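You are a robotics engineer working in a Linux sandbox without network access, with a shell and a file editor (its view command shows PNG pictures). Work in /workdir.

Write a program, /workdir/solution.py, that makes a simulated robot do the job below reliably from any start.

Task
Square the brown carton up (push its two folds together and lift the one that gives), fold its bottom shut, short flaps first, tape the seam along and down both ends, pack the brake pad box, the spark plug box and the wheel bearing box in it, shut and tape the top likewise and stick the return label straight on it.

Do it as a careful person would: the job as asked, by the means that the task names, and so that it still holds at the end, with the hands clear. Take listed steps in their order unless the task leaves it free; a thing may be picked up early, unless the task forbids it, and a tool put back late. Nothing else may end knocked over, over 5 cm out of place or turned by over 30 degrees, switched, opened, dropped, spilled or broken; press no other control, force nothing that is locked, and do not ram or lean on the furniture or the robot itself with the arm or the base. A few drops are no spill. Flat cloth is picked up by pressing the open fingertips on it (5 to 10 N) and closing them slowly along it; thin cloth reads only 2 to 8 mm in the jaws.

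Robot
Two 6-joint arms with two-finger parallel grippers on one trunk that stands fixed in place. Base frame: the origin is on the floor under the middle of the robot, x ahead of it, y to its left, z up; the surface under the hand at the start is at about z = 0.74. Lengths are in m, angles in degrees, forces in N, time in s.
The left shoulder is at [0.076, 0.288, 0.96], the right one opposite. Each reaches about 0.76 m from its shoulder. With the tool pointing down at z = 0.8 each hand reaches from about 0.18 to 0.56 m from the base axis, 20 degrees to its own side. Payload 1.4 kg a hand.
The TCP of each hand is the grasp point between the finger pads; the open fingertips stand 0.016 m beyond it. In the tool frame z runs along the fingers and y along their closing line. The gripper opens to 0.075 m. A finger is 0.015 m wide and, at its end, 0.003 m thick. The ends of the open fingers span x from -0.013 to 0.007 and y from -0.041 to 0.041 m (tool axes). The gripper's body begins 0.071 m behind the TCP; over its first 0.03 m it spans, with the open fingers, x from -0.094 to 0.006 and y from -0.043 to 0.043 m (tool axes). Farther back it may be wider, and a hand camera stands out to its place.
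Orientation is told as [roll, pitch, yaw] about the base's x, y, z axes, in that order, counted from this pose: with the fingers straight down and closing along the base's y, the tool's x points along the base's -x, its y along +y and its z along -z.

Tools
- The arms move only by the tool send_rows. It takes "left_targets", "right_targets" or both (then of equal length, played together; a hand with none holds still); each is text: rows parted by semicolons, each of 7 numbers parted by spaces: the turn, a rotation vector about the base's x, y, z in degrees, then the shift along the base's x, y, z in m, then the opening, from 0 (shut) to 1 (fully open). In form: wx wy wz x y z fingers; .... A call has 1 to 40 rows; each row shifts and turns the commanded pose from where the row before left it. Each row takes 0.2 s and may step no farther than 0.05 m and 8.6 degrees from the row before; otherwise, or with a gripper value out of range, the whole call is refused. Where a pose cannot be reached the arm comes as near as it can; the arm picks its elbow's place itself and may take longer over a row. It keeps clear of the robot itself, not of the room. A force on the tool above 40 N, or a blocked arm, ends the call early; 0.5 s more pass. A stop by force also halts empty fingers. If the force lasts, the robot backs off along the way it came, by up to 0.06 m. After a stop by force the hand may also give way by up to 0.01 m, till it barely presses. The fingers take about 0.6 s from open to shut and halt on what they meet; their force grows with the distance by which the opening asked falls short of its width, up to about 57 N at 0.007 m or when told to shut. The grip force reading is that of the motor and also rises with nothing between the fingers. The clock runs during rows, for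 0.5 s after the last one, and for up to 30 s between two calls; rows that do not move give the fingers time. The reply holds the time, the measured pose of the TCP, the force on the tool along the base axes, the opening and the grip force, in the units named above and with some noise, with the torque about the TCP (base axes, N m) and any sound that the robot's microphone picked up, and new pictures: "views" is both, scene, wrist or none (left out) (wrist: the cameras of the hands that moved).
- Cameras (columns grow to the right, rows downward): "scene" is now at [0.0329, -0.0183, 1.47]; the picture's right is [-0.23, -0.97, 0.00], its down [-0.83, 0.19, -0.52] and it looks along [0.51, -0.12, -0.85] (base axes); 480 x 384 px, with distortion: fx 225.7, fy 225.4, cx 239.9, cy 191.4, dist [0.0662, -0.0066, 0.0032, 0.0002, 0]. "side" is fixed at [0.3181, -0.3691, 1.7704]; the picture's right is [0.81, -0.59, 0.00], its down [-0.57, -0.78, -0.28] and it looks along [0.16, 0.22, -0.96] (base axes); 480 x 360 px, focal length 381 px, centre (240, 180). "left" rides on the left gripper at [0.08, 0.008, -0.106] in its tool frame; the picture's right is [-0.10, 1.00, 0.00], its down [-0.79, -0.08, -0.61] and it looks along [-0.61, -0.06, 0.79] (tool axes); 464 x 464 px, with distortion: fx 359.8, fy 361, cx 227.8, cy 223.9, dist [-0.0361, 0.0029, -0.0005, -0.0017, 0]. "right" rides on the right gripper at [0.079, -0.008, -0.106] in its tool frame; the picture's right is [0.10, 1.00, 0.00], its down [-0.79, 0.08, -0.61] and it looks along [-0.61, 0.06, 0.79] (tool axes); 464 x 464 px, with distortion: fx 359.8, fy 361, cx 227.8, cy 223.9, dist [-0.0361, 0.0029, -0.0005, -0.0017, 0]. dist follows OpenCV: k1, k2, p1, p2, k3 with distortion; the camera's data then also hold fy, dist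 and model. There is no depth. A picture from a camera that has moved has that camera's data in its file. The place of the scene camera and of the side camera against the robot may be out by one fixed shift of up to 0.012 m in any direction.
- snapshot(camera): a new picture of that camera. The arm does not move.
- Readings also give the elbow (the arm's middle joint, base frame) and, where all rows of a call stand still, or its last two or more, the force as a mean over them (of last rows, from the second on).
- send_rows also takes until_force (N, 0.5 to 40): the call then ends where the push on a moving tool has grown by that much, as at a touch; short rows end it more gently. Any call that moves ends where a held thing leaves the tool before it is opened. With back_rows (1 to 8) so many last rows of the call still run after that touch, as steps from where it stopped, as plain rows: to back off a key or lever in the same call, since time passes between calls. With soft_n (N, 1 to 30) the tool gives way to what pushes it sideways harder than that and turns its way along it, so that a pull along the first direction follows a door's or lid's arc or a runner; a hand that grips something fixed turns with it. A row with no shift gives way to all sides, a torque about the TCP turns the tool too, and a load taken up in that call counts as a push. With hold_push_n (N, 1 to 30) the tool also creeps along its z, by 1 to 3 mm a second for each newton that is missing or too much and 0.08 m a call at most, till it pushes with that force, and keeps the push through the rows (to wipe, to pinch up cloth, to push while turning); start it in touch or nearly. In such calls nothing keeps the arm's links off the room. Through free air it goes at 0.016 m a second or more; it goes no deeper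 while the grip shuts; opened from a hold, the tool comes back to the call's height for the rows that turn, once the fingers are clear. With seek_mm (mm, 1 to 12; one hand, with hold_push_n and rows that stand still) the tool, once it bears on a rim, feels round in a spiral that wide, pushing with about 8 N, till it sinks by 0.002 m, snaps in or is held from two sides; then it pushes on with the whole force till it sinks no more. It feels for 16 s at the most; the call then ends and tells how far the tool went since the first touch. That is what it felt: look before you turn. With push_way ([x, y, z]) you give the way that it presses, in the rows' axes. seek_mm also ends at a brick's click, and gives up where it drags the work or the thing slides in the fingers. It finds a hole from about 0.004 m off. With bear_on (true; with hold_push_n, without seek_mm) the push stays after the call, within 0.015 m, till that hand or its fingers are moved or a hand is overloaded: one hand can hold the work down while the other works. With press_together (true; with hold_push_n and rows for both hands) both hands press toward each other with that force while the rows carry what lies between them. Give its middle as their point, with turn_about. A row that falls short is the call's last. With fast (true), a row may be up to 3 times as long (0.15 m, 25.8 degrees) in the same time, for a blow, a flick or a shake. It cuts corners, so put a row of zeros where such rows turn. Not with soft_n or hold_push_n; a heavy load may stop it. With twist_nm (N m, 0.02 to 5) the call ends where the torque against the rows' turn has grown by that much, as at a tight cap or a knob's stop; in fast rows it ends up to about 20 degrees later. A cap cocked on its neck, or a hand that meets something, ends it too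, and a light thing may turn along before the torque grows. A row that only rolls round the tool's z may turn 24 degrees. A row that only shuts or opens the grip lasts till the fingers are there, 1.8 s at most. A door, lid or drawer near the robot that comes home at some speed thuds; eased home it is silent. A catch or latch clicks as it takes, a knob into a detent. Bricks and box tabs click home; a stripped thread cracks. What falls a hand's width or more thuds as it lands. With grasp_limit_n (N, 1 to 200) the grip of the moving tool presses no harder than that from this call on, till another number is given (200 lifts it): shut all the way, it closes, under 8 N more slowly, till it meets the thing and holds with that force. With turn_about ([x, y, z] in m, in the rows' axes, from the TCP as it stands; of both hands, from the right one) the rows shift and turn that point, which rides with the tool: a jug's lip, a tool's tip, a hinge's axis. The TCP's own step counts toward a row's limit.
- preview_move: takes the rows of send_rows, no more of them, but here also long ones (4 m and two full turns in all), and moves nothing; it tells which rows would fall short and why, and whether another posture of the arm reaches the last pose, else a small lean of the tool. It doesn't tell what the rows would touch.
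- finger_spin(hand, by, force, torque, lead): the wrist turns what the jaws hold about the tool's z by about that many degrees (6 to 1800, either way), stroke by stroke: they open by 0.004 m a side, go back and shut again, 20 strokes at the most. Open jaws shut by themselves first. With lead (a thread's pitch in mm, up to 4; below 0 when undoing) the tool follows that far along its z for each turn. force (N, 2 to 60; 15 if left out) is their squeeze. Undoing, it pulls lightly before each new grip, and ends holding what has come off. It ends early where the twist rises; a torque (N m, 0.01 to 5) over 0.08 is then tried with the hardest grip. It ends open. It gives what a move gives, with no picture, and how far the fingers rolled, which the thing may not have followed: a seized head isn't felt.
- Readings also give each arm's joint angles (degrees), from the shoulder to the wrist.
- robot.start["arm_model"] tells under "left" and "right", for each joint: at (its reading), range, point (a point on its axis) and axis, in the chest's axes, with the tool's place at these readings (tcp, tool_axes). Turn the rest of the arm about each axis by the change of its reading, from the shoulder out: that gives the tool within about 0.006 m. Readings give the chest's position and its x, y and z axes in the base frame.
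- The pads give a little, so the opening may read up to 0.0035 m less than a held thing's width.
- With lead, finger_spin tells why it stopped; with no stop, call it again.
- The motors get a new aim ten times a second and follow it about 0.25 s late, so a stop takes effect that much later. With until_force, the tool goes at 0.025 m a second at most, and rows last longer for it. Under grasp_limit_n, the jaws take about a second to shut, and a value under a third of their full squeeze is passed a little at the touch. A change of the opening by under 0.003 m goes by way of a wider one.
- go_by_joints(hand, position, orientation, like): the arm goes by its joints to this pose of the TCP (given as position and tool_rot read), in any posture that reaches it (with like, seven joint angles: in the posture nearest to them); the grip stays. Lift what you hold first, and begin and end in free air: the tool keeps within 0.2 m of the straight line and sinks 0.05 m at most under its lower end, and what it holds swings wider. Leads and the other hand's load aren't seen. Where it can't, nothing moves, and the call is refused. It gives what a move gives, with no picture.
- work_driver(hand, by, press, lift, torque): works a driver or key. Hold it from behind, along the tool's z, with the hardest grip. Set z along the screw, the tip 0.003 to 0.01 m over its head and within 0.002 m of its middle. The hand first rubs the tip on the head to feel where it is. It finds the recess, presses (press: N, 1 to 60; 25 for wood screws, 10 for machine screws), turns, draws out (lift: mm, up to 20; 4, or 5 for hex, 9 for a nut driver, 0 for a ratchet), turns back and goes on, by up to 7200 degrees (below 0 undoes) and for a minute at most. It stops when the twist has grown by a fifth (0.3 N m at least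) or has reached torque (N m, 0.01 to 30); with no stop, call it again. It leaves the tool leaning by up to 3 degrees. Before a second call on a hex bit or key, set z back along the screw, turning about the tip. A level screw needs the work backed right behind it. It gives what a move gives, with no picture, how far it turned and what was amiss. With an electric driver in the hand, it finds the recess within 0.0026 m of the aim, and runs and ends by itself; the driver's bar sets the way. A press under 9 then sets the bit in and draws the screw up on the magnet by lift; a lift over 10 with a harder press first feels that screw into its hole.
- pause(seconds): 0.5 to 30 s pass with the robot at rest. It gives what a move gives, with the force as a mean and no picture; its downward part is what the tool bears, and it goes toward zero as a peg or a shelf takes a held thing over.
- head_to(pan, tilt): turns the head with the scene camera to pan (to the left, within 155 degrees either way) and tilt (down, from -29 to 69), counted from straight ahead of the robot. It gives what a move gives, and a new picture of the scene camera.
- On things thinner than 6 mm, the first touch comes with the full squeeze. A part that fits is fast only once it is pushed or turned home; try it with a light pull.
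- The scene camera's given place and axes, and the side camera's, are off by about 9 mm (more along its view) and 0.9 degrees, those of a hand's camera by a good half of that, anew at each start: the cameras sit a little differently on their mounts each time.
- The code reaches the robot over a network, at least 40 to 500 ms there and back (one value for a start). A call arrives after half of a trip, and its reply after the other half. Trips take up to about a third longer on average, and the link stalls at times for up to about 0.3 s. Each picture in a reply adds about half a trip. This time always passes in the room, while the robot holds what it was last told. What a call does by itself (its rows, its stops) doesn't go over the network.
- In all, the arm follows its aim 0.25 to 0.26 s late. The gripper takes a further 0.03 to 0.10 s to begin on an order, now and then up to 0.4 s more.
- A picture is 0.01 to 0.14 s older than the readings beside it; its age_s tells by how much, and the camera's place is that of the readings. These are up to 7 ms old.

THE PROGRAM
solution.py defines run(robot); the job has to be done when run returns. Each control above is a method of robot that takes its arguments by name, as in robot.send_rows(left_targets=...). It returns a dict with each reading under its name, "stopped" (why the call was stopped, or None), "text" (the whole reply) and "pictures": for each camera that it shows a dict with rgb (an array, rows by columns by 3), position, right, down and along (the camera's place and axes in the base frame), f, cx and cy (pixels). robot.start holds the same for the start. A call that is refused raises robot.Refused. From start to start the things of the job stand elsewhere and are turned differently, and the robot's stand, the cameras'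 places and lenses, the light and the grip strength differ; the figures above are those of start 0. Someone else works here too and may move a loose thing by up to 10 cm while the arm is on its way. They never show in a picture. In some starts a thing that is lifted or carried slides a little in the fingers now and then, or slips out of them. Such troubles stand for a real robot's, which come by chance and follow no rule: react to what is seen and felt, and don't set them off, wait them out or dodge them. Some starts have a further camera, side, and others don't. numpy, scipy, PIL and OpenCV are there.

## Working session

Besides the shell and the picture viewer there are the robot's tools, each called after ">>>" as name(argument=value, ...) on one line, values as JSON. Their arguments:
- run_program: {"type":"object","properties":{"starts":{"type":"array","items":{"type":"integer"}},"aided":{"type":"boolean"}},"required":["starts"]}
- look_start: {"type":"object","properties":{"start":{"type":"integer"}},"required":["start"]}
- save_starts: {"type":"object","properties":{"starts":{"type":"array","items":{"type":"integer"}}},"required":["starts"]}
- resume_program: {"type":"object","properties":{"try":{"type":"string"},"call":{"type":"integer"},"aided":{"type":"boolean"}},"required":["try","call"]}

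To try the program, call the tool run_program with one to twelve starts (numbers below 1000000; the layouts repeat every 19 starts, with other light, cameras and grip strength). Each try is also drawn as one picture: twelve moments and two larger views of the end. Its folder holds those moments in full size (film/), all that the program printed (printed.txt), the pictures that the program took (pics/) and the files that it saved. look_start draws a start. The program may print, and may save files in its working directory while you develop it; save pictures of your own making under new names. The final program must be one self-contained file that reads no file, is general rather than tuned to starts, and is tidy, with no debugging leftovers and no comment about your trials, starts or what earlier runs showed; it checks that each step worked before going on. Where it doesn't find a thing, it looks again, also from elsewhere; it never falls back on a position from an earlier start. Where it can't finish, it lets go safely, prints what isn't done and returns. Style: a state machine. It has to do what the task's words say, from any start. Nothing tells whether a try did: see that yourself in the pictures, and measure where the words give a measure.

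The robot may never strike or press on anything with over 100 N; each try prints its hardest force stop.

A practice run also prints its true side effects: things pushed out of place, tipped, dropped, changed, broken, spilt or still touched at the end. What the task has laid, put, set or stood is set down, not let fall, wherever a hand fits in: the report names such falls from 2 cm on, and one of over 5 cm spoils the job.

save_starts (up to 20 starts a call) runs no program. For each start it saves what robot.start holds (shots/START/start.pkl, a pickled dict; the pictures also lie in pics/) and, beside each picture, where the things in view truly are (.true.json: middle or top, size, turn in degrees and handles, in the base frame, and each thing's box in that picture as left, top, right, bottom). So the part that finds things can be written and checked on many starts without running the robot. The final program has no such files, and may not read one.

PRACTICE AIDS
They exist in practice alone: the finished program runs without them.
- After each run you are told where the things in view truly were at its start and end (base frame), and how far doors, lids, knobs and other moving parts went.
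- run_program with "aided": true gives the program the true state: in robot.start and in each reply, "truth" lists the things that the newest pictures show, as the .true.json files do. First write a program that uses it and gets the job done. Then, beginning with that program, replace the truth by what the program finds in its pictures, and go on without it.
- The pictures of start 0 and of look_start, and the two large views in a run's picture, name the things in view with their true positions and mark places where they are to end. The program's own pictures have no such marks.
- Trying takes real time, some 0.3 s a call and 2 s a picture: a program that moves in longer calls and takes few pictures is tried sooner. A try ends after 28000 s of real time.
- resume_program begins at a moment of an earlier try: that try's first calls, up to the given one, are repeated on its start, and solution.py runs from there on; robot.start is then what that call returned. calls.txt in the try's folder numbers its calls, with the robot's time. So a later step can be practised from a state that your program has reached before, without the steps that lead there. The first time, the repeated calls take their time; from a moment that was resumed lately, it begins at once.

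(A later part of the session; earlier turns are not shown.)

```bash
cd /workdir && sed -n 1,300p src/e_job.py
```

```text
# ---------------------------------------------------------------- the job

PARKED = {h: (vec(0.17, 0.55 * SIDE[h], 1.02), tool(0, -15, 60 * SIDE[h])) for h in HANDS}
SHORT_FLAP_PLACE, LONG_FLAP_PLACE, TAPING_PLACE = (-0.13, 84), (-0.18, 64), (-0.205, 126)
TURNING_PLACE, PACKING_PLACE = (-0.15, 90), (-0.09, 92)
BERTHS = {'spark': (-0.04, 0, -22), 'brake': (0.026, 0, 14), 'bearing': (0.015, 0.034, 8)}


class Job:
    """The state machine. Each state is a method that returns the name of the next one."""

    def __init__(self, body, eyes):
        self.body, self.eyes = body, eyes
        self.things, self.gun, self.gun_home, self.work_x = {}, None, None, None
        self.blank, self.carton, self.face = None, None, 'bottom'
        self.grasp, self.gun_guess = None, None

    # ------------------------------------------------------------ helpers

    def obstacles(self, without=()):
        """Blocks for all but the carton."""
        blocks = [block for name, block in self.things.items() if name not in without]
        return blocks + (gun_blocks(self.gun) if self.gun and 'gun' not in without else [])

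    def everything(self):
        own = self.carton.blocks(hollow=True) if self.carton else [blank_block(self.blank)] if self.blank else []
        return self.obstacles() + own

    def room_at(self, spots, spheres):
        """For each spot, the least gap between the things on the table and these spheres when shifted there."""
        return np.min([distance_to(spots[:, None] + spheres[:, :3], block) - spheres[:, 3] for block in self.obstacles()], axis=(0, 2))

    def park(self):
        self.body.bring(PARKED, self.everything())

    def see_blank(self):
        self.park()
        self.blank = self.eyes.blank(self.blank)
        return self.blank

    def see_carton(self):
        self.park()
        self.carton = self.eyes.carton(self.carton)
        return self.carton

    def place(self, where):
        """The carton as near to a working place as the things on the table let it be."""
        y, toward = where
        spots = np.array([vec(self.work_x + dx, y + dy, TABLE + 0.01) for dx in np.arange(-0.02, 0.04, 0.01) for dy in np.arange(-0.15, 0.04, 0.01)])
        half = vec(LENGTH / 2 + 0.01, WIDTH / 2 + (0.03 if toward < 100 else 0), 0)
        room = self.room_at(spots, np.c_[outline(Block(0 * Z, yawed(toward), half)), np.zeros(80)])
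        spot = spots[np.argmax(np.minimum(room, 0.025) - 0.1 * np.linalg.norm(spots[:, :2] - (self.work_x, y), axis=1))]
        return self.carton.settled(*spot[:2], yawed(toward))

    def is_at(self, where, reach, degrees):
        goal = self.place(where)
        return (np.linalg.norm((goal.centre - self.carton.centre)[:2]) < reach
                and abs(wrap(heading(self.carton.axes[:, 0]) - where[1])) < degrees)

    def best_axes(self, h, options, tips, blocks, opening=0):
        """The first of these tool axes that leaves about the most room with the fingertips at each of the tips."""
        R = np.repeat(options[:, None], len(tips), 1)
        worth = self.body.worth(h, behind(np.array(tips), R), R, [blocks] * len(tips), opening)
        return options[np.argmax(worth > worth.max() - 0.1)]

    def clasp(self, h, way, spot, openings):
        """The best way for a hand to bear on its end wall all along a way: its worth, tool axes in the carton's, and opening.

        Two fingertips across the wall keep the carton from turning and shearing; shut fingers reach farther round.
        """
        tips, found = np.array([pose.at(*spot + SIDE[h] * (LENGTH / 2 + 0.008) * X) for pose in way]), []
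        for opening in openings:
            options, liking = [], []
            for slant in np.radians((25, 33, 41, 50) if opening else (36, 45, 55, 62, 68)):
                for around in np.radians(np.arange(0, 360, 10)):
                    lean = vec(0, math.cos(around), math.sin(around))
                    z = -SIDE[h] * X * math.cos(slant) - lean * math.sin(slant)
                    for flat in (np.cross(X, lean), np.cross(lean, X)):
                        options.append(np.column_stack([np.cross(flat, z), flat, z] if opening else [flat, np.cross(z, flat), z]))
                        liking.append(0.3 + 0.3 * abs(lean[2]) if opening else 0)
            R = np.array([[pose.axes @ option for pose in way] for option in options])
            worth = self.body.worth(h, behind(tips, R), R, [self.obstacles() + pose.blocks() for pose in way], opening, margin=0.01)
            worth = np.minimum(worth, 0.8) + liking
            found.append((worth.max(), options[np.argmax(worth)], opening))
        return max(found, key=lambda option: option[0])

    def carry(self, goal, squeeze=9.0):
        """Clasp the carton by its end walls and set it down at goal.

        To tip it, the hands clasp it near the side that has to come up, so that its weight swings it round.
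        """
        body, start, plans = self.body, self.carton, []
        tipping = abs(goal.axes[2] @ start.axes[2]) < 0.5
        spot = 0.058 * goal.axes[2] + 0.012 * Z if tipping else 0 * Z
        for short in (0, 12, 24) if tipping else (0,):
            way = start.way_to(goal.moved(goal.centre, goal.axes @ turn(-short * X)), 6, 0.002)
            found = {h: self.clasp(h, way, spot, (0,) if tipping else (0.65, 0)) for h in HANDS}
            plans.append((min(option[0] for option in found.values()) - short / 60, way, found))
            if plans[-1][0] > 0.7:
                break
        worth, way, found = max(plans, key=lambda plan: plan[0])
        print('   clasp', round(worth, 2), [(found[h][1][:, 2].round(2), found[h][2]) for h in HANDS], turn_of(way[-1].axes @ goal.axes.T).round())  # DEV
        if worth < -0.5:
            raise NoWay('the hands have no room to clasp the carton')

        def holding(pose, force=0.0, gap=0.0, weight=0.0, axes=None):
            return {h: (*body.bearing(h, pose.at(*spot + SIDE[h] * (LENGTH / 2 + 0.005 + gap) * X), (pose.axes if axes is None else axes) @ found[h][1],
                                      weight * Z - SIDE[h] * force * pose.axes[:, 0]), found[h][2]) for h in HANDS}

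        body.bring(holding(start, gap=0.03), self.everything())
        body.track([holding(start, gap=0.02), holding(start, gap=0.012)], step=0.015)
        body.follow(holding(start, squeeze), step=0.012, swing=3, rest=1)
        self.carton, down, last = goal, goal.moved(goal.centre - 0.005 * Z, goal.axes), way[-1].axes
        body.follow(side_by_side([holding(pose, squeeze, weight=1.0) for pose in way[1:-1]]), step=0.02, swing=5)
        body.follow(holding(down, squeeze, axes=last), step=0.008, swing=3)
        body.follow(side_by_side([holding(down, axes=last), holding(down, gap=0.03, axes=last)]), step=0.012, swing=3)

    def carry_by_flap(self, goal):
        """Take the empty carton to goal by a long flap, for a clasp would crush it while both ends are open.

        In a tipping, its low edge trails on the table and the flap bends, so that the hand need not turn as far.
        """
        body, tipping = self.body, self.carton.axes[2, 2] < 0.5
        edge, back = vec(*goal.at(0, WIDTH / 2, 0)[:2], TABLE), turn(-11 * tipping * goal.axes[:, 0])
        way = self.carton.way_to(goal.moved(edge + back @ (goal.centre - edge), back @ goal.axes), 6, 0.003)[1:-1]

        def pinching(pose, grip, share, depth=0.035, bent=True):
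            h, i, slant, station, bend = grip
            radial, normal = pose.flap_axes(i, (bend + 7) * share - bend if tipping else 0)
            z = -SIDE[h] * pose.axes[:, 0] * math.sin(math.radians(slant)) - radial * math.cos(math.radians(slant))
            y = normal * SIDE[h] * (1 if i == 3 else -1)
            R = np.column_stack([np.cross(y, z), y, z])
            reach = (FLAP - depth) * (radial if bent else pose.axes[:, 2])
            return behind(pose.hinge(i)[0] + SIDE[h] * station * pose.axes[:, 0] + reach, R), R

        plans = []
        for h in HANDS:
            grips = [(h, i, slant, station, bend) for bend in ((18, 28) if tipping else (0,)) for station in (0.02, 0.05)
                     for i in ((3,) if tipping else (2, 3)) for slant in (30, 40, 20, 50, 0)]
            paths = [[pinching(pose, grip, k / 5) for k, pose in enumerate(way)] for grip in grips]
            p, R = (np.array([[pose[k] for pose in path] for path in paths]) for k in (0, 1))
            worth = body.worth(h, p, R, [self.obstacles() + pose.blocks(without=(2, 3)) for pose in way], 0.5, margin=0.01)
            best = np.argmax(worth > worth.max() - 0.15)
            plans.append((worth[best] - grips[best][4] / 100, grips[best], paths[best]))
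        worth, grip, path = max(plans, key=lambda plan: plan[0])
        print('   pinch', grip, round(worth, 2))  # DEV
        if worth < -0.3:
            raise NoWay('the hands have no room at the long flaps')
        h = grip[0]
        body.bring({h: (*pinching(way[0], grip, 0, -0.025, False), 0.9)}, self.everything())
        body.track([{h: pinching(way[0], grip, 0, depth, False)} for depth in (-0.01, 0.015, 0.035)], step=0.02)
        body.grip(h, 0, grasp_limit_n=30)
        if body.width(h) < 0.0008:
            raise Trouble('the hand missed the flap')
        self.carton = goal
        body.follow({h: path[1:]}, step=0.02, swing=5)
        body.track([{h: (path[-1][0] - 0.006 * Z, path[-1][1])}] * 2, step=0.008)
        body.grip(h, 0.9, grasp_limit_n=200)
        R = path[-1][1]
        body.follow({h: [(behind(goal.hinge(grip[1])[0] + (FLAP - depth) * Z + SIDE[h] * grip[3] * goal.axes[:, 0], R), R) for depth in (0.025, -0.03)]}, step=0.012)

    def shift_carton(self, where, state):
        if self.face == 'bottom' and max(self.carton.flaps[:2]) < 80:
            self.carry_by_flap(self.place(where))
        else:
            self.carry(self.place(where))
        self.see_carton()
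        return state

    # ------------------------------------------------------------ states: squaring

    def survey(self):
        """Look at the table, then show the fingertips to the camera so that it agrees with the hands."""
        self.park()
        self.things, self.gun, edge = self.eyes.survey()
        self.blank = self.eyes.blank(None)
        for x, y, z in ((0.42, -0.2, 0.82), (0.44, -0.17, 0.94), (0.33, -0.17, 0.94)):
            poses = {h: (behind(vec(x, y + 0.09 * SIDE[h], z), R), R, 0) for h in HANDS for R in [leaning(-80 * SIDE[h], 45, 90 * SIDE[h])]}
            self.body.bring(poses, self.everything())
            self.eyes.note_fingertips()
        self.park()
        self.things, self.gun, edge = self.eyes.survey()
        self.gun_home, self.blank = self.gun, self.eyes.blank(self.blank)
        self.work_x = float(np.clip(edge + 0.12, 0.39, 0.43))
        while self.work_x > edge + 0.1 and distance_to(vec(self.work_x + 0.13, -0.25, 0.78), self.things['stand']) < 0.04:
            self.work_x -= 0.01
        return 'straighten'

    def straighten(self):
        """Drag the flat carton under two fingertips until its folds lie left and right, with room for the hands."""
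        body, blank = self.body, self.blank
        middle, error = blank_block(blank).centre, wrap(90 - heading(blank.axes[:, 0]))
        spots = np.array([vec(self.work_x + x, y, middle[2]) for x in np.arange(-0.03, 0.07, 0.01) for y in np.arange(-0.38, -0.13, 0.01)])

        def rating(spots, swing):
            axes, last = yawed(swing) @ blank.axes, abs(error - swing) < 10
            spheres = [np.c_[outline(Block(0 * Z, axes, blank_block(blank).half)), np.zeros(80)]]
            for h in HANDS if last else ():
                R, cover = axes @ yawed(-90) @ tool(-18 * SIDE[h], -10, 0), hand_spheres(0)
                spheres.append(np.c_[behind(0.215 * SIDE[h] * axes[:, 0], R) + cover[:, :3] @ R.T, cover[:, 3]])
            return np.minimum(self.room_at(spots, np.vstack(spheres)), 0.02) - 0.12 * np.abs(spots - (self.work_x + 0.02, -0.2, middle[2])) @ (1, 0.4, 0)

        if blank.angle > 12 or abs(error) < 8 and rating(middle[None], 0)[0] > rating(spots, error).max() - 0.009:
            return 'square'
        swing = np.clip(error, -32, 32)
        stops = [middle] + [spots[np.argmax(rating(spots, k * swing))] for k in (0.5, 1)]

        def tip(h, k):
            centre = vec(*(np.interp(k, [0, 0.5, 1], [stop[i] for stop in stops]) for i in (0, 1)), TABLE + 0.01)
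            return centre + yawed(swing * (k - 0.5)) @ (0.1 * SIDE[h] * Y)

        axes = {h: self.best_axes(h, leanings((25, 35, 48), 10 - SIDE[h] * vec(50, 25, 75), (0, 45, -45, 90, -90)),
                                  [tip(h, k) for k in (0, 0.5, 1)], self.obstacles()) for h in HANDS}

        def pressing(k, force, height=0.0):
            return {h: (*body.bearing(h, tip(h, k) + height * Z, axes[h], -force * Z), 0) for h in HANDS}

        body.bring(pressing(0, 0, 0.04), self.everything())
        body.follow(pressing(0, 7), step=0.012)
        body.follow(side_by_side([pressing(k, 7) for k in (0.25, 0.5, 0.75, 1)]), step=0.015)
        body.follow(pressing(1, 0, 0.05), step=0.02)
        self.blank = Blank(stops[-1] + yawed(swing) @ (blank.fold - middle), yawed(swing) @ blank.axes, blank.angle)
        self.see_blank()
        return 'straighten'

    def square(self):
        """Push the folds together, lift the right one, and bend the walls past square so that they spring back to it."""
        body, blank = self.body, self.blank
        frame, first = blank.axes @ yawed(-90), blank.angle if blank.angle > 12 else 0

        fold = blank.fold

        def holding(angle, push, gap=0.0, height=0.0, down=0.0, slid=0.0):
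            a, radius = math.radians(angle), np.interp(angle, [0, 25, 60, 100], [0.171, 0.168, 0.158, 0.148])
            origin, floating = fold - slid * blank.axes[:, 0], height > 0 or slid > 0
            chord = vec(0, LENGTH + WIDTH * math.cos(a), -WIDTH * math.sin(a))
            right = origin + frame @ vec(0, -LENGTH - radius * math.cos(a) - gap, radius * math.sin(a) + height - 0.004)
            left = origin + frame @ vec(0, 0.004 + gap, height + (0.012 if slid else -0.002))
            force = push * unit(chord) * (1, 1, angle > 24) - down * Z
            roll = np.interp(angle, [45, 65, 95, 120], [14, 22, 42, 60]), np.interp(angle, [25, 80], [14, 28])
            return {'left': (*body.bearing('left', left, frame @ tool(-roll[0], -10, 0), frame @ vec(0, -0.9 * force[1], -5 * (not floating))), 0),
                    'right': (*body.bearing('right', right, frame @ tool(roll[1], -10, 0), frame @ force), 0)}

        body.bring(holding(first, 0, 0.025, 0.05), self.everything())
        body.follow(holding(first, 0, 0.025, down=3), step=0.015)
        if not first:
            body.follow(side_by_side([holding(0, 8, down=2), holding(0, 20, down=1)]), step=0.006, swing=3, rest=1)
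            middle = (body.tip('left') + body.tip('right')) / 2
            fold = fold + blank.axes[:, 0] * ((middle - fold) @ blank.axes[:, 0] + (LENGTH + WIDTH) / 2)
            fold[2] = body.tip('left')[2] + 0.002
            body.follow(side_by_side([holding(angle, 20) for angle in (6, 12, 18, 24)]), step=0.005, swing=3)
        pushes = {30: 12, 37: 10, 45: 8, 55: 6, 68: 5}
        body.follow(side_by_side([holding(angle, push) for angle, push in pushes.items() if angle > min(first, 60)]), step=0.008, swing=3)
        way = [holding(68, 4.5, slid=slid) for slid in (0.001, 0.06, 0.12)]
        way += [holding(angle, 3, slid=0.12) for angle in (80, 90, 100, 110, 120)]
        body.follow(side_by_side(way), step=0.008, swing=3)
        fold, hinge = (fold - (0.12 + k) * blank.axes[:, 0] for k in (0, LENGTH))
        body.shift({'left': 0.13 * blank.axes[:, 0] + 0.07 * Z}, step=0.015)

        def bending(angle, force):
            a = math.radians(angle)
            tip = hinge + frame @ vec(0, 0.025, 0) + frame @ vec(0, -math.cos(a), math.sin(a)) * 0.14
            return body.bearing('right', tip, frame @ tool(25, -10, 0), frame @ vec(0, 0.3, -1) * force)

        body.follow({'right': [bending(125, 1), bending(135, 4), bending(140, 8)]}, step=0.008, swing=3, rest=8)
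        body.follow({'right': [bending(angle, 0) for angle in (130, 115, 100, 85, 70)]}, step=0.012, swing=3)
        self.blank = Blank(fold + 0.03 * blank.axes[:, 0], blank.axes, 86)
        return 'stand_up' if abs(self.see_blank().angle - 90) < 14 else 'straighten'

    def stand_up(self):
        blank = self.blank
        middle = blank_block(blank).centre
        self.carton = Carton(middle, blank.axes @ turn(-90 * X)).settled(*middle[:2], blank.axes @ turn(-90 * X))
        self.carry_by_flap(self.place(SHORT_FLAP_PLACE))
        self.see_carton()
        return 'fold_short'

    # ------------------------------------------------------------ states: shutting

    def fold_short(self):
        """Fold the short flaps in, and on past level where there is room, so that they stay down."""
        if not self.is_at(SHORT_FLAP_PLACE, 0.03, 8):
            return self.shift_carton(SHORT_FLAP_PLACE, 'fold_short')
        body, carton = self.body, self.carton
        first, last = carton.flaps[:2], (175, 175 if self.face == 'bottom' else 108)

        def folding(angle, force=0.0, gap=0.0, back=False):
            poses = {}
            for i, h in enumerate(HANDS):
                a = np.clip(angle, 0.59 * (last[i] - 12) - 5 if back else first[i], last[i])
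                R = turn(-carton.axes[:, 0] * np.interp(a, [20, 70, 120, 170], [10, 3, 3, 10]))
                R = R @ carton.end_on(i, np.interp(a, [60, 110, 160, 175], [45, 35, 14, 4]))
                normal = carton.flap_axes(i, a)[1]
                tip = carton.touching(i, a, R, np.interp(a, [60, 140], [0.058, 0.05]), -0.008) + gap * normal
                poses[h] = (*body.bearing(h, tip, R, -force * normal), 0.6)
            return poses

        body.bring(folding(0, gap=0.025), self.everything())
```

```bash
cd /workdir && sed -n 300,580p src/e_job.py
```

```text
        body.bring(folding(0, gap=0.025), self.everything())
        body.track([folding(0, gap=0.012), folding(0, gap=0.004)], step=0.012)
        for angles in ((10, 21, 32), range(43, 100, 11), range(109, 181, 11)):
            body.follow(side_by_side([folding(a, np.interp(a, [0, 30, 150], [2, 4.5, 6])) for a in angles]), step=0.012, swing=4, rest=1)
            if body.lags(folding(angles[-1]), 0.022):
                body.follow(folding(0, gap=0.025), step=0.015)
                raise Trouble('a short flap does not go in')
        body.follow(side_by_side([folding(a, back=True) for a in (165, 145, 120, 95, 70, 50)] + [folding(50, gap=0.03, back=True)]), step=0.015)
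        carton.flaps[:2] = [0.59 * (a - 12) for a in last]
        flaps = self.see_carton().flaps
        return 'fold_long' if flaps[0] > 88 and flaps[1] > 45 else 'fold_short'

    def fold_long(self):
        """The left hand folds the near flap while the right backs the carton and keeps its short flap down; then they swap."""
        if not self.is_at(LONG_FLAP_PLACE, 0.03, 8):
            return self.shift_carton(LONG_FLAP_PLACE, 'fold_long')
        body, carton = self.body, self.carton
        toward, along, across = heading(carton.axes[:, 0]), *carton.axes.T[:2]
        job = {'left': (2, leaning(toward - 110, 40)), 'right': (3, leaning(toward + 10, 48, -20))}

        def on_flap(h, angle, force=0 * Z, gap=0.0):
            i, R = job[h]
            return (*body.bearing(h, carton.touching(i, angle, R, 0.066, -0.02) + gap * carton.flap_axes(i, angle)[1], R, force), 0)

        def straddling(height, force=0 * Z, gap=0.0, back=0.0):
            tip = carton.at(-0.085 - back, 0.03 - (WIDTH + CARD) / 2 - gap, HEIGHT / 2 - 0.004 + height)
            return (*body.bearing('right', tip, carton.end_on(1, 57), force), 0.8)

        def fold(h, brace, skew):
            angles, force, goal = np.arange(-20, 111, 2.0), 7.0, 0
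            arc = np.array([on_flap(h, a)[0] for a in angles])
            for _ in range(14):
                reached = angles[np.argmin(np.linalg.norm(arc - body.pose(h)[0], axis=1))]
                if reached > 84:
                    return
                force = np.clip(force + 0.12 * (goal - reached), 2, 14)
                goal = min(92, max(goal, reached + 18))
                radial, normal = carton.flap_axes(job[h][0], goal - 8)
                push = -force * normal - 2 * radial
                push += skew * (push @ across) * along
                body.follow({h: on_flap(h, goal, push), OTHER[h]: brace(-push * (1, 1, 0))}, step=0.015)
            raise Trouble('a long flap does not go down')

        body.bring({'right': straddling(0.04, gap=0.026, back=0.07), 'left': on_flap('left', carton.flaps[2], gap=0.025)}, self.everything())
        body.track([{'right': straddling(0.04, gap=0.026, back=back)} for back in (0.055, 0.03)], step=0.015)
        body.follow({'right': [straddling(0.025, -2 * Z, 0.02, 0.005), straddling(0, -5 * Z, 0.012), straddling(0, -5 * Z)],
                     'left': on_flap('left', carton.flaps[2])}, step=0.012)
        fold('left', lambda force: straddling(0, force - 5 * Z), 0.4)
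        body.follow({'left': on_flap('left', 90, -10 * Z), 'right': straddling(0, gap=0.02)}, step=0.015)
        body.follow({'right': straddling(0.04, gap=0.026, back=0.075)}, step=0.02)
        carton.flaps[:3] = 92, 92, 90
        body.bring({'right': on_flap('right', carton.flaps[3], gap=0.025)}, self.everything())
        body.follow({'right': on_flap('right', carton.flaps[3])}, step=0.012)
        fold('right', lambda force: on_flap('left', 90, 0.5 * force - 9 * Z), 0)
        body.follow({h: [on_flap(h, a) for a in (90, 70, 46)] + [on_flap(h, 46, gap=0.025)] for h in HANDS}, step=0.015)
        carton.flaps[2:] = 48, 48
        return 'take_gun' if min(self.see_carton().flaps[2:]) > 35 else 'fold_short'

    # ------------------------------------------------------------ states: taping

    def gun_holding(self, gun, force=0 * Z, weight=GUN_WEIGHT):
        """The command under which the gun in the right hand is at this pose and its roller exerts that force."""
        loads = [(gun[0] + gun[1] @ ROLLER, force), (gun[0] + gun[1] @ vec(-0.02, -0.01, 0), weight * Z)]
        return self.body.arms['right'].pushing(*compose(gun, self.grasp), loads)

    def grasp_worth(self, guns, grasp):
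        """For each list of gun poses, how well the right hand can have this grasp at all of them."""
        p, R = (np.array([[compose(gun, grasp)[k] for gun in way] for way in guns]) for k in (0, 1))
        return self.body.worth('right', p, R, [self.obstacles(without=['gun']) + [self.carton.hull()]] * p.shape[1], 0.75, margin=0.01)

    def pick_gun(self, grasp):
        body = self.body
        p, R = compose(self.gun, grasp)
        body.bring({'right': (p + 0.06 * Z, R, 0.75)}, self.everything())
        body.track([{'right': (p + height * Z, R)} for height in (0.04, 0.015, 0, 0)], step=0.02)
        body.grip('right', 0, grasp_limit_n=200, rest=1)
        if not 0.012 < body.width('right') < 0.035:
            raise Trouble('the hand missed the handle of the tape gun')
        self.grasp, gun, self.gun = grasp, self.gun, None
        body.hold('right', grasp, GUN_SPHERES)
        self.gun_guess = gun
        body.follow({'right': [self.gun_holding((gun[0] + height * Z, gun[1])) for height in (0.0, 0.05)]}, step=0.015)

    def put_gun(self, gun):
        body = self.body
        body.travel('right', self.gun_holding((gun[0] + 0.05 * Z, gun[1])), self.everything())
        body.follow({'right': [self.gun_holding((gun[0] + 0.01 * Z, gun[1])), self.gun_holding((gun[0] - 0.004 * Z, gun[1]), weight=0)]}, step=0.01)
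        self.drop_gun(gun)

    def drop_gun(self, gun):
        self.body.grip('right', 0.75)
        self.body.load['right'], self.grasp, self.gun = np.zeros((0, 4)), None, gun
        self.body.shift({'right': 0.07 * Z}, step=0.02)

    def see_gun(self):
        self.park()
        self.gun = self.eyes.gun(self.gun)
        return self.gun

    def gun_rest(self):
        """A place near its own where the gun lies so that the hand can take it both ways round."""
        hub, axes = self.gun_home
        middle, blocks = hub + axes @ GUN_MIDDLE, [self.things['stand'], Block(vec(self.work_x, -0.2, TABLE), np.eye(3), vec(0.15, 0.19, 0.2))]
        guns = [(middle + vec(x, y, 0) - yawed(toward) @ GUN_MIDDLE, yawed(toward))
                for toward in range(35, 80, 8) for x in np.arange(-0.09, 0.04, 0.03) for y in np.arange(-0.09, 0.07, 0.03)]
        worth = np.minimum(*(self.grasp_worth([[gun] for gun in guns], gun_grasp(20, backward)) for backward in (True, False)))
        for k, gun in enumerate(guns):
            spots = np.vstack([outline(block) for block in gun_blocks(gun)])
            room = min(distance_to(spots, block).min() for block in blocks)
            beyond = max(0, middle[1] - 0.02 - gun[0][1]) + max(0, self.work_x - 0.02 - gun[0][0])
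            worth[k] = min(worth[k], room / 0.02) - 2 * np.linalg.norm(gun[0] - hub) - 10 * beyond
        return guns[np.argmax(worth)]

    def take_gun(self):
        """Taping needs the hand's camera on the side of the gun's head; the wrist reaches that only once the gun is turned."""
        if not self.is_at(TAPING_PLACE, 0.025, 5):
            return self.shift_carton(TAPING_PLACE, 'take_gun')
        gun = self.see_gun()
        if self.grasp_worth([[gun]], gun_grasp(20, True))[0] < 0.6:
            rest = self.gun_rest()
            self.pick_gun(max((gun_grasp(pitch, False) for pitch in (20, 30, 10, 40)), key=lambda grasp: self.grasp_worth([[gun, rest]], grasp)[0]))
            self.put_gun(rest)
            return 'take_gun'
        self.pick_gun(gun_grasp(20, True))
        return 'tape'

    def tape(self):
        """Roll up the right end wall, along the seam and down the left end wall while the left hand holds the carton."""
        body, carton, arm = self.body, self.carton, self.body.arms['right']
        along, top = carton.axes[:, 0], HEIGHT / 2 + 0.003
        lag, offset = np.zeros(6), np.zeros(3)

        def gun_at(station, height, lean):
            return gun_rolling(carton.at(station, 0, top + height) - offset, along, lean)

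        def roll(station, height, lean, force=0 * Z, times=1):
            gun = gun_at(station, height, lean)
            for _ in range(times):
                body.follow({'right': arm.chain(arm.angles(*self.gun_holding(gun, force))[0] + lag)[:2]}, step=0.012, swing=4)
                held = compose(body.pose('right'), invert(self.grasp))
                miss = gun[0] + gun[1] @ ROLLER - held[0] - held[1] @ ROLLER
                give = unit(force) * (miss @ unit(force)) if force.any() else 0
                error = arm.angles(*compose((gun[0] - give, gun[1]), self.grasp))[0] - arm.angles(*body.pose('right'))[0]
                lag[:] += 0.6 * error * min(1, 0.012 / np.linalg.norm(miss - give + 1e-9))
            return held

        def on_seam(height, force, opening=0.5, back=0.0):
            return (*body.bearing('left', carton.at(0.08 + back, 0, top + height), carton.end_on(0, 43), -force * Z), opening)

        body.bring({'right': self.gun_holding(gun_at(-0.175, -0.045, -20)), 'left': on_seam(0.08, 0, 1)}, self.everything())
        body.follow({'left': [on_seam(0.045, 4, 1), on_seam(0.02, 9, 1), on_seam(0.005, 13, 0.8), on_seam(0, 15)]}, step=0.012)
        carton.flaps = [90] * 4
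        offset += self.eyes.roller(roll(-0.175, -0.045, -20, times=3), carton)
        roll(-0.17, -0.045, -20, times=2)
        for height in (-0.045, -0.045, -0.033, -0.022, -0.012):
            roll(-0.14, height, -20, 6 * along)
        roll(-0.14, -0.003, -15, 2 * along)
        for way in ((-0.14, 0.008, -10), (-0.137, 0.018, 0), (-0.127, 0.022, 8), (-0.112, 0.02, 15)):
            roll(*way)
        for station in np.arange(-0.105, -0.02, 0.018):
            roll(station, 0.012, 16, -7 * Z)
        body.follow({'left': on_seam(0.03, 0, back=0.04)}, step=0.02)
        top_way = [(-0.012, 0.012, 22), (0.01, 0.012, 28), (0.035, 0.012, 32), (0.06, 0.012, 36), (0.085, 0.012, 42), (0.105, 0.012, 48)]
        corner, options = carton.at(0.07, -0.068, top), leanings(range(29, 76, 9), range(-135, -40, 12), (0, 45, -45))
        worth = body.worth('left', behind(corner, options)[:, None], options[:, None], [self.obstacles() + [carton.trunk()]], 0, margin=0.01)
        options = options[worth > worth.max() - 0.3]
        commands = [body.bearing('left', corner, R, -14 * Z) for R in options]
        q = body.arms['left'].angles(*(np.array([command[k] for command in commands]) for k in (0, 1)))[0]
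        passing = [compose(gun_at(*way), self.grasp) for way in top_way[1::2] + [(0.14, 0.008, 60), (0.138, -0.052, 62)]]
        worth = np.min([body.gaps('left', q, [], 0, other)[0][:, 38:].min(1) for other in passing], axis=0)
        R = options[np.argmax(worth > min(worth.max() - 0.005, 0.055))]
        print('   corner', worth.max().round(2), Rotation.from_matrix(R @ DOWN).as_euler('ZYZ', degrees=True).round())  # DEV
        body.bring({'left': (behind(corner + 0.03 * Z, R), R, 0)}, self.everything())
        body.follow({'left': body.bearing('left', corner, R, -14 * Z)}, step=0.015)
        for way in top_way:
            roll(*way, -6 * Z)
        for way in ((0.118, 0.014, 52), (0.13, 0.016, 56), (0.14, 0.008, 60), (0.14, -0.006, 62)):
            roll(*way)
        for height in (-0.015, -0.027, -0.04, -0.052):
            roll(0.138, height, 62, -5 * along)
        for lean in (52, 42, 34):
            roll(0.138, -0.052, lean, -4 * along)
        for way in ((0.15, -0.052, 26), (0.165, -0.052, 16), (0.18, -0.052, 8), (0.2, -0.052, 8), (0.22, -0.04, 8)):
            roll(*way)
        body.follow({'left': (behind(corner + 0.05 * Z, R), R)}, step=0.02)
        body.bring({'left': PARKED['left']}, self.everything())
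        self.put_gun(self.gun_guess)
        self.see_carton()
        return 'turn_over' if self.face == 'bottom' else 'return_gun'

    # ------------------------------------------------------------ states: turning over and packing

    def turn_over(self):
        """Tip the carton away from the robot twice, so that it stands on its taped bottom."""
        carton = self.carton
        if self.face == 'bottom':
            if not self.is_at(TURNING_PLACE, 0.04, 10):
                return self.shift_carton(TURNING_PLACE, 'turn_over')
            carton = self.carton = Carton(carton.centre, carton.axes @ turn(180 * X), legs=False)
            self.face = 'top'
        if carton.axes[2, 2] > 0.5:
            return 'pack'
        if carton.axes[2, 2] < -0.5:
            self.carry(carton.settled(self.work_x, TURNING_PLACE[0], yawed(TURNING_PLACE[1]) @ turn(-90 * X)))
        else:
            self.carry_by_flap(self.place(PACKING_PLACE))
        self.see_carton()
        return 'turn_over'

    def box_grasps(self, box, lean):
        """The tool's poses in the axes of a box, each with those axes turned so that the tool leans toward their -x."""
        R = leaning(180, lean)
        turns = (0, 180, 90, -90) if box.half[0] < 0.03 else (0, 180)
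        return (behind((0.008 - box.half[2]) * Z, R), R), [(box.centre, box.axes @ yawed(angle)) for angle in turns]

    def reach_for(self, name, lean):
        """The best of a box's grasps with that lean: its worth, the grasp and the box's pose."""
        grasp, poses = self.box_grasps(self.things[name], lean)
        p, R = (np.array([[compose((centre + height * Z, axes), grasp)[k] for height in (0, 0.07)] for centre, axes in poses]) for k in (0, 1))
        blocks = [block for block in self.everything() if block is not self.things[name]]
        worth = self.body.worth('left', p, R, [blocks] * 2, 1.0, margin=0.008)
        return worth.max(), grasp, poses[np.argmax(worth)]

    def pick_box(self, name, lean):
        """Take a box with the left hand, looking again from close by, and return the grasp."""
        body, lag = self.body, None
        for _ in range(4):
            _, grasp, pose = self.reach_for(name, lean)
            p, R = compose(pose, grasp)
            body.bring({'left': (p + 0.07 * Z, R, 1)}, self.everything())
            self.things[name] = box = self.eyes.box(name, self.things[name])
            if np.linalg.norm(box.centre - pose[0]) < 0.02 and abs(wrap(heading(box.axes[:, 0]) - heading(pose[1][:, 0]), 90)) < 15:
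                break
        else:
            raise Trouble('the %s box does not stay in its place' % name)
        grasp, poses = self.box_grasps(box, lean)
        p, R = compose(max(poses, key=lambda option: option[1][:, 0] @ pose[1][:, 0]), grasp)
        body.track([{'left': (p + height * Z, R)} for height in (0.055, 0.04, 0.018, 0.003, 0)], step=0.02)
        body.grip('left', 0, grasp_limit_n=35, rest=1)
        if abs(body.width('left') - 2 * box.half[1]) > 0.008:
            body.grip('left', 1)
            body.shift({'left': 0.07 * Z})
            raise Trouble('the hand missed the %s box' % name)
        del self.things[name]
        body.hold('left', grasp, block_spheres(box.half))
        body.track([{'left': (p + height * Z, R)} for height in (0.02, 0.05)], step=0.015)
        return grasp

    def lower_box(self, way, width):
        """Lower the held box along a way, let go of it at the end, and draw the hand back the same way."""
        body = self.body
        body.travel('left', body.arms['left'].pushing(*way[0], [(way[0][0], 2 * Z)]), self.everything())
        body.track([{'left': pose} for pose in way[:1] + way[:-1] + [(way[-1][0] + 0.006 * Z, way[-1][1])]], step=0.02)
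        body.follow({'left': way[-1]}, step=0.006, rest=1)
        body.grip('left', (width + 0.009) / 0.075)
        body.load['left'] = np.zeros((0, 4))
        body.follow({'left': way[-2::-1]}, step=0.02)

    def pack(self):
        """Set the next box down toward the right end, where it leaves the left short flap room to swing in."""
        names = [name for name in BERTHS if name in self.things]
        if not names:
            return 'fold_short'
        if not self.is_at(PACKING_PLACE, 0.03, 15):
            return self.shift_carton(PACKING_PLACE, 'pack')
        body, carton, name = self.body, self.carton, names[0]
        half, (lane, floor, tilt) = self.things[name].half, BERTHS[name]
        blocks, axes, plans = self.everything(), carton.axes @ turn(tilt * X), []
        opening = (2 * half[1] + 0.008) / 0.075
        for lean in (12, 20, 28, 35):
            reach, grasp, _ = self.reach_for(name, lean)
            berths = [compose((carton.at(station, lane, 0.008 - HEIGHT / 2 + floor + np.abs(axes[2]) @ half), axes), grasp) for station in (-0.025, -0.035, -0.045, -0.055)]
            worth = body.worth('left', *(np.array([[pose[k]] for pose in berths]) for k in (0, 1)), [blocks], opening, margin=0.008)
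            plans.append((min(worth.max(), 0.7) + min(reach, 0.7) - abs(lean - 22) / 200, lean, berths[np.argmax(worth)], worth.max(), reach))
        _, lean, berth, *rest = max(plans, key=lambda plan: plan[0])
        print('   pack', name, lean, np.round(rest, 2))  # DEV
        self.pick_box(name, lean)
        self.lower_box(body.climb('left', berth, self.everything(), TABLE + 0.235, opening)[::-1], 2 * half[1])
        self.see_carton()
        return 'pack'
```

```bash
cd /workdir && cat dev/truth.py dev/j.sh dev/jhook.py dev/eb.py; cat dev/dry2.py | head -80
```

```text
STAND_X={11:0.53,16:0.55,2:0.68,5:0.66}
class TruthEyes:
    def __init__(s,b): s.b=b; s.headed=False
    def T(s):
        if not s.headed: s.b.call('head_to',pan=-15,tilt=55); s.headed=True
        else: s.b.call('snapshot',camera='scene')
        return s.b.truth()
    def survey(s):
        T={**{t['name']:t for t in s.b.robot.start.get('truth',[])},**s.T()}; th={}
        if DRY: T=DRYTRUTH
        for n,k in(('brake pad box','brake'),('spark plug box','spark'),('wheel bearing box','bearing'),('label feeder','feeder')):
            if n not in T: continue
            t=T[n]; th[k]=Block(A(*t['centre']),yawed(t['yaw']),A(*t['size'])/2)
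        c=T['brown carton']['centre']; sx={(.38,):0}.get(0); th['stand']=Block(A(*T['leaflet']['centre']),yawed(T['leaflet']['yaw']),A(*T['leaflet']['size'])/2) if 'leaflet' in T else Block(A(min(c[0]+0.2,0.72)+0.095,-0.2,0.87),np.eye(3),A(.095,.25,.135))
        return th,s.gun_of(T['red tape gun']),np.clip(c[0]-0.15,0.17,0.33)
    def note_fingertips(s): s.b.call('snapshot',camera='scene'); [s.b.call('snapshot',camera=h) for h in HANDS if not DRY and s.b.aim[h][0][2]<0.9]
    def gun_of(s,t): G=yawed(t['yaw']); return A(*t['centre'])-G@A(-0.0365,-0.0085,0),G
    def gun(s,guess):
        T=s.T(); return guess if DRY else s.gun_of(T['red tape gun'])
    def box(s,name,guess):
        s.b.call('snapshot',camera='left'); T=s.b.truth()
        if DRY: return guess
        if not any(name in n for n in T): T=s.T()
        t=[v for n,v in T.items() if name in n][0]; return Block(A(*t['centre']),yawed(t['yaw']),A(*t['size'])/2)
    def blank(s,guess):
        T=s.T()
        if DRY and guess: return guess
        if DRY: T=DRYTRUTH
        w=T.get('brown carton left wall',T.get('brown carton right wall',{'now':2})); c=T['brown carton']; ax=yawed(c['yaw']+180)
        for n in('back wall','back bottom flap','back top flap'):
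            if 'brown carton '+n in T:
                d=A(*T['brown carton '+n]['centre'])-A(*c['centre']); w={'now':round(math.degrees(math.atan2(d[2]-0.004,-d@ax[:,0])),1)}; break
        f=A(*c['centre'])+0.12*ax[:,0]; f[2]=0.74; (guess and guess.angle>3) and print('   blank',f,c['yaw'],w['now'],'tilt',c['tilt']); return Blank(f,ax,w['now'])
    def carton(s,guess):
        T=s.T()
        if DRY: return guess
        if 'brown carton' not in T: s.b.call('snapshot',camera='side'); T={**T,**s.b.truth()}
        if 'brown carton' not in T:
            t=[t for n,t in T.items() if n.startswith('brown carton') and 'yaw' in t and 'back' in n]; print(t); w=T['brown carton back wall']; ax=yawed(T['spark plug box']['yaw']); c=A(*w['centre'])
            T['brown carton']=dict(centre=c+0.17*ax[:,1]*np.sign(ax[0,1]),yaw=T['spark plug box']['yaw'],tilt=90)
        P=lambda n:A(*T['brown carton'+n]['centre']) if 'brown carton'+n in T else None
        hd=heading(guess.axes[:,0]); yaw=hd+wrap(T['brown carton']['yaw']-hd,180)
        for u,v in((' left wall',' right wall'),(' back wall','')):
            if P(u) is not None and P(v) is not None: c=(P(u)+P(v))/2; break
        else: c=P('')+0.085*np.sign((guess.centre-P(''))@yawed(T['brown carton']['yaw'])[:,1])*yawed(T['brown carton']['yaw'])[:,1]*(T['brown carton']['tilt']>45 and T['brown carton']['tilt']<135)
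        K=guess.settled(c[0],c[1],yawed(yaw-hd)@guess.axes); K=Carton(K.centre,K.axes,K.flaps,K.legs)
        face='bottom' if K.legs else 'top'
        for n,t in T.items():
            if n.endswith(face+' flap'):
                d=K.axes.T@(A(*t['centre'])-K.centre); K.flaps[(2+int(d[1]<0)) if ('front' in n or 'back' in n) else int(d[0]<0)]=t['now']
        print('   carton',c,'h',yaw,'tilt',T['brown carton']['tilt'],np.round(K.flaps),'shear',T.get('brown carton left wall',{}).get('now'),'other',[round(t['now']) for n,t in T.items() if n.endswith('flap') and face not in n],[(n[:5],(K.axes.T@(A(*t['centre'])-K.centre)).round(3).tolist(),t['tilt']) for n,t in T.items() if n.endswith(' box') and np.linalg.norm(A(*t['centre'])-K.centre)<0.13])
        return K
    def roller(s,held,K):
        T=s.T()
        if not DRY: s.b.call('snapshot',camera='left')
        if DRY or 'red tape gun' not in T: return 0*Z
        t=T['red tape gun']; c=A(*t['centre']); d=c-A(*t['handles'][0]); Tv=K.axes[:,0]
        al=math.degrees(math.atan2(-d@Tv,-d[2]))-10.3; o,G=gun_rolling(0*Z,Tv,al); ro=c-G@GUN_MIDDLE+G@ROLLER+K.axes[:,1]*(d@K.axes[:,1])*1.45
        off=ro-held[0]-held[1]@ROLLER; print('   roller off',K.axes.T@off); return off
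#!/bin/bash
# j.sh TRY CALL [STOP states] | j.sh - START [STOP]; PY="python appended", job state = last mark <= CALL
cd /workdir; t=$1; c=$2; echo "STOP='''$3'''.split()" > /tmp/st.py
if [ $t = - ]; then a=$c; else python3 dev/st.py $t $c >> /tmp/st.py; a="$t $c"
python3 -c "
import pickle,glob;print('JOB=%r'%[m for m in pickle.load(open(glob.glob('runs/${t}_*/marks.pkl')[0],'rb')) if m['n']<=$c][-1])" >> /tmp/st.py; fi
echo "STEP=[]; CAMS='side'; $PY" > /tmp/e.py
cat src/a_geo.py src/b_body.py src/c_model.py $EYES src/e_job.py dev/hook.py dev/truth.py /tmp/st.py dev/jhook.py /tmp/e.py dev/xroute.py dev/xstep.py $EXTRA > solution.py
python3 dev/dry2.py $a 2>&1 | grep -vE "^[0-9]+ .*Fl \["
import base64, traceback
DRY='dry' in sys.argv[0]
def freeze(o):
    if isinstance(o,Carton): return ('$C',o.centre.tolist(),o.axes.tolist(),[float(v) for v in o.flaps],o.legs)
    if isinstance(o,np.ndarray): return ('$A',o.tolist())
    if hasattr(o,'_fields'): return ('$N',type(o).__name__,[freeze(v) for v in o])
    if isinstance(o,dict): return {k:freeze(v) for k,v in o.items()}
    if isinstance(o,(list,tuple)): return type(o)(freeze(v) for v in o)
    return o.item() if isinstance(o,np.generic) else o
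def thaw(o):
    if isinstance(o,tuple) and o and isinstance(o[0],str) and o[0][:1]=='$':
        return Carton(np.array(o[1]),np.array(o[2]),o[3],o[4]) if o[0]=='$C' else np.array(o[1]) if o[0]=='$A' else globals()[o[1]](*thaw(o[2]))
    if isinstance(o,dict): return {k:thaw(v) for k,v in o.items()}
    if isinstance(o,(list,tuple)): return type(o)(thaw(v) for v in o)
    return o
def run(robot):
    b=Dev(robot,globals().get('STATE')); job=Job(b,TruthEyes(b)); state='survey'; marks=[]; b.job=job
    if 'JOB' in globals():
        state=JOB['state']; job.__dict__.update(thaw(JOB['job'])); b.load={h:v.reshape(-1,4) for h,v in thaw(JOB['load']).items()}; job.eyes.headed=True
    try:
        for _ in range(40):
            marks.append(dict(n=b.n,state=state,job=freeze({k:v for k,v in job.__dict__.items() if k not in('body','eyes')}),load=freeze(b.load)))
            print('##',b.n,state)
            if state in STOP or not hasattr(job,state) or sum(m['state']==state for m in marks[-7:])>5: break
            state=getattr(job,state)()
    except Trouble as e: print('TROUBLE',b.n,e,[v for k,v in b.last.items() if 'reach' in k],[f.lineno for f in traceback.extract_tb(e.__traceback__)][1:])
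    finally: b.flush(); pickle.dump(marks,open('marks.pkl','wb'))
if DRY: Body.lags=lambda *a: False
import sys,json,glob,time
exec(open('/workdir/dev/base.py').read()); exec(open('/workdir/src/d_view.py').read())
def start(i): return pickle.load(open(f'/workdir/shots/{i}/start.pkl','rb'))
def truth0(i):
    D={}
    for f in glob.glob(f'/workdir/shots/{i}/pics/*.true.json'):
        T=json.load(open(f)); D.update({t['name']:t for t in (T if isinstance(T,list) else T.get('things',T))})
    return D
_L={}
def rd(t): return glob.glob(f'/workdir/runs/{t}*')[0]
def log(t):
    if t not in _L: _L[t]={e['n']:e for e in pickle.load(open(rd(t)+'/log.pkl','rb'))}
    return _L[t]
def picture(t,n,c): return dict(log(t)[n]['pics'][c],rgb=cv2.imread(rd(t)+'/c%03d_%s.png'%(n,c))[:,:,::-1].copy())
def tru(t,n): return {x['name']:x for x in log(t)[n]['r'].get('truth') or []}
def save(ims,cols=9,name='a'):
    h=max(m.shape[0] for m in ims); w=max(m.shape[1] for m in ims); cols=min(cols,len(ims)); W=np.zeros((h*((len(ims)+cols-1)//cols),w*cols,3),np.uint8)
    for i,m in enumerate(ims): W[i//cols*h:i//cols*h+m.shape[0],i%cols*w:i%cols*w+m.shape[1]]=np.clip(m if m.ndim==3 else m[...,None],0,255)
    cv2.imwrite(f'/workdir/v/{name}.png',W[:,:,::-1])
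def draw(v,blocks,k=1,crop=None,image=None):
    im=cv2.resize(np.clip(v.rgb if image is None else np.dstack([image*255]*3),0,255).astype(np.uint8),None,fx=k,fy=k,interpolation=cv2.INTER_CUBIC)
    for bl in blocks:
        c=v.contour(bl)
        for u,r in zip(c.pixel,c.rim): cv2.circle(im,tuple(np.round(((u+.5)*k-.5)*16).astype(int)),16,(255,0,0) if r else (0,0,255),-1,shift=4)
    if crop is not None:
        u=np.clip((v.project(crop[0])*k).astype(int)-crop[1]//2,0,np.array(im.shape[1::-1])-crop[1]); im=im[u[1]:u[1]+crop[1],u[0]:u[0]+crop[1]]
    return im
import sys,pickle,os,glob,numpy as np
os.makedirs('/tmp/dry',exist_ok=True); src=open('/workdir/solution.py').read(); os.chdir('/tmp/dry')
G={}; exec(compile(src,'solution.py','exec'),G); tool,turn,R2rpy,Arm=[G[k] for k in('tool','turn','R2rpy','Arm')]
if os.environ.get('STIFF'): Arm.STIFFNESS=Arm.STIFFNESS*1e6
class Fake:
    class Refused(Exception): pass
    def __init__(s,a):
        if len(a)==1: s.start=pickle.load(open(f'/workdir/shots/{a[0]}/start.pkl','rb'))
        else:
            L=pickle.load(open(glob.glob(f'/workdir/runs/{a[0]}_*/log.pkl')[0],'rb')); e=[e for e in L if e['n']==int(a[1])][0]; s.start=dict(e['r'],pictures={})
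        s.k={h:Arm(G['ARM'][h],np.array([0,0,.96])) for h in G['ARM']}; s.r=dict(s.start); s.n=int(a[1]) if len(a)>1 else 0
        s.c={h:(np.array(s.r[h+'_position']),tool(*s.r[h+'_tool_rot'])) for h in s.k}
        if 'STATE' in G: s.c={h:(np.array(G['STATE'][h][0]),tool(*G['STATE'][h][1])) for h in s.k}
        s.r={k:v for k,v in s.r.items() if 'reach' not in k}
        s.things={n:G['Block'](np.array(t['centre']),G['yawed'](t['yaw']),np.array(t['size'])/2) for n,t in G.get('DRYTRUTH',{}).items() if 'size' in t and (n.endswith('box') or 'feeder' in n or 'gun' in n)}
    def out(s,cam=None):
        s.n+=1
        for h in s.k: s.r[h+'_position']=list(s.c[h][0]); s.r[h+'_tool_rot']=list(R2rpy(s.c[h][1]))
        s.r['left_opening']=float(os.environ.get('LW',0.052)); s.r['right_opening']=0.02
        s.r['pictures']={cam:dict(rgb=np.zeros((8,8,3),np.uint8))} if cam else {}; s.r['stopped']=None; s.r['text']=''
        return dict(s.r)
    def send_rows(s,**k):
        for h in s.k:
            if h+'_targets' in k:
                bad=[]; hit={}
                for i,row in enumerate(k[h+'_targets'].split(';')):
                    x=np.array(row.split(),float); s.c[h]=(s.c[h][0]+x[3:6],turn(x[:3])@s.c[h][1]); m=s.k[h].room(*s.c[h])
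                    if m<0: bad.append((round(float(m),1),i,np.degrees(s.k[h].angles(*s.c[h])[0]).round()))
                    if s.things and os.environ.get('STIFF'):
                        cs,rs=s.k[h].spheres(s.k[h].angles(*s.c[h])[0],G['hand_spheres'](x[6]))
                        for nm,bl in s.things.items():
                            g=(G['distance_to'](cs,bl)-rs).min()
                            if g<min(0.004,hit.get(nm,1)): hit[nm]=round(float(g),3)
                if hit: print(s.n+1,h,'NEAR',hit)
                if bad: print(s.n+1,h,s.c[h][0].round(3),'BAD',len(bad),min(bad,key=lambda b:b[0]))
        return s.out()
    def snapshot(s,camera): return s.out(camera)
    def go_by_joints(s,hand,position,orientation,like=None): s.c[hand]=(np.array(position),tool(*orientation)); return s.out()
    def pause(s,seconds): return s.out()
    def head_to(s,pan,tilt): return s.out('scene')
if len(sys.argv)==2:
    import json; G['DRYTRUTH']={'red tape gun':dict(centre=[0.484,-0.52,0.769],yaw=10)}
    for f in glob.glob(f'/workdir/shots/{sys.argv[1]}/pics/*.true.json'):
        T=json.load(open(f)); G['DRYTRUTH'].update({t['name']:t for t in (T if isinstance(T,list) else T.get('things',T))})
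G['run'](Fake(sys.argv[1:]))
```

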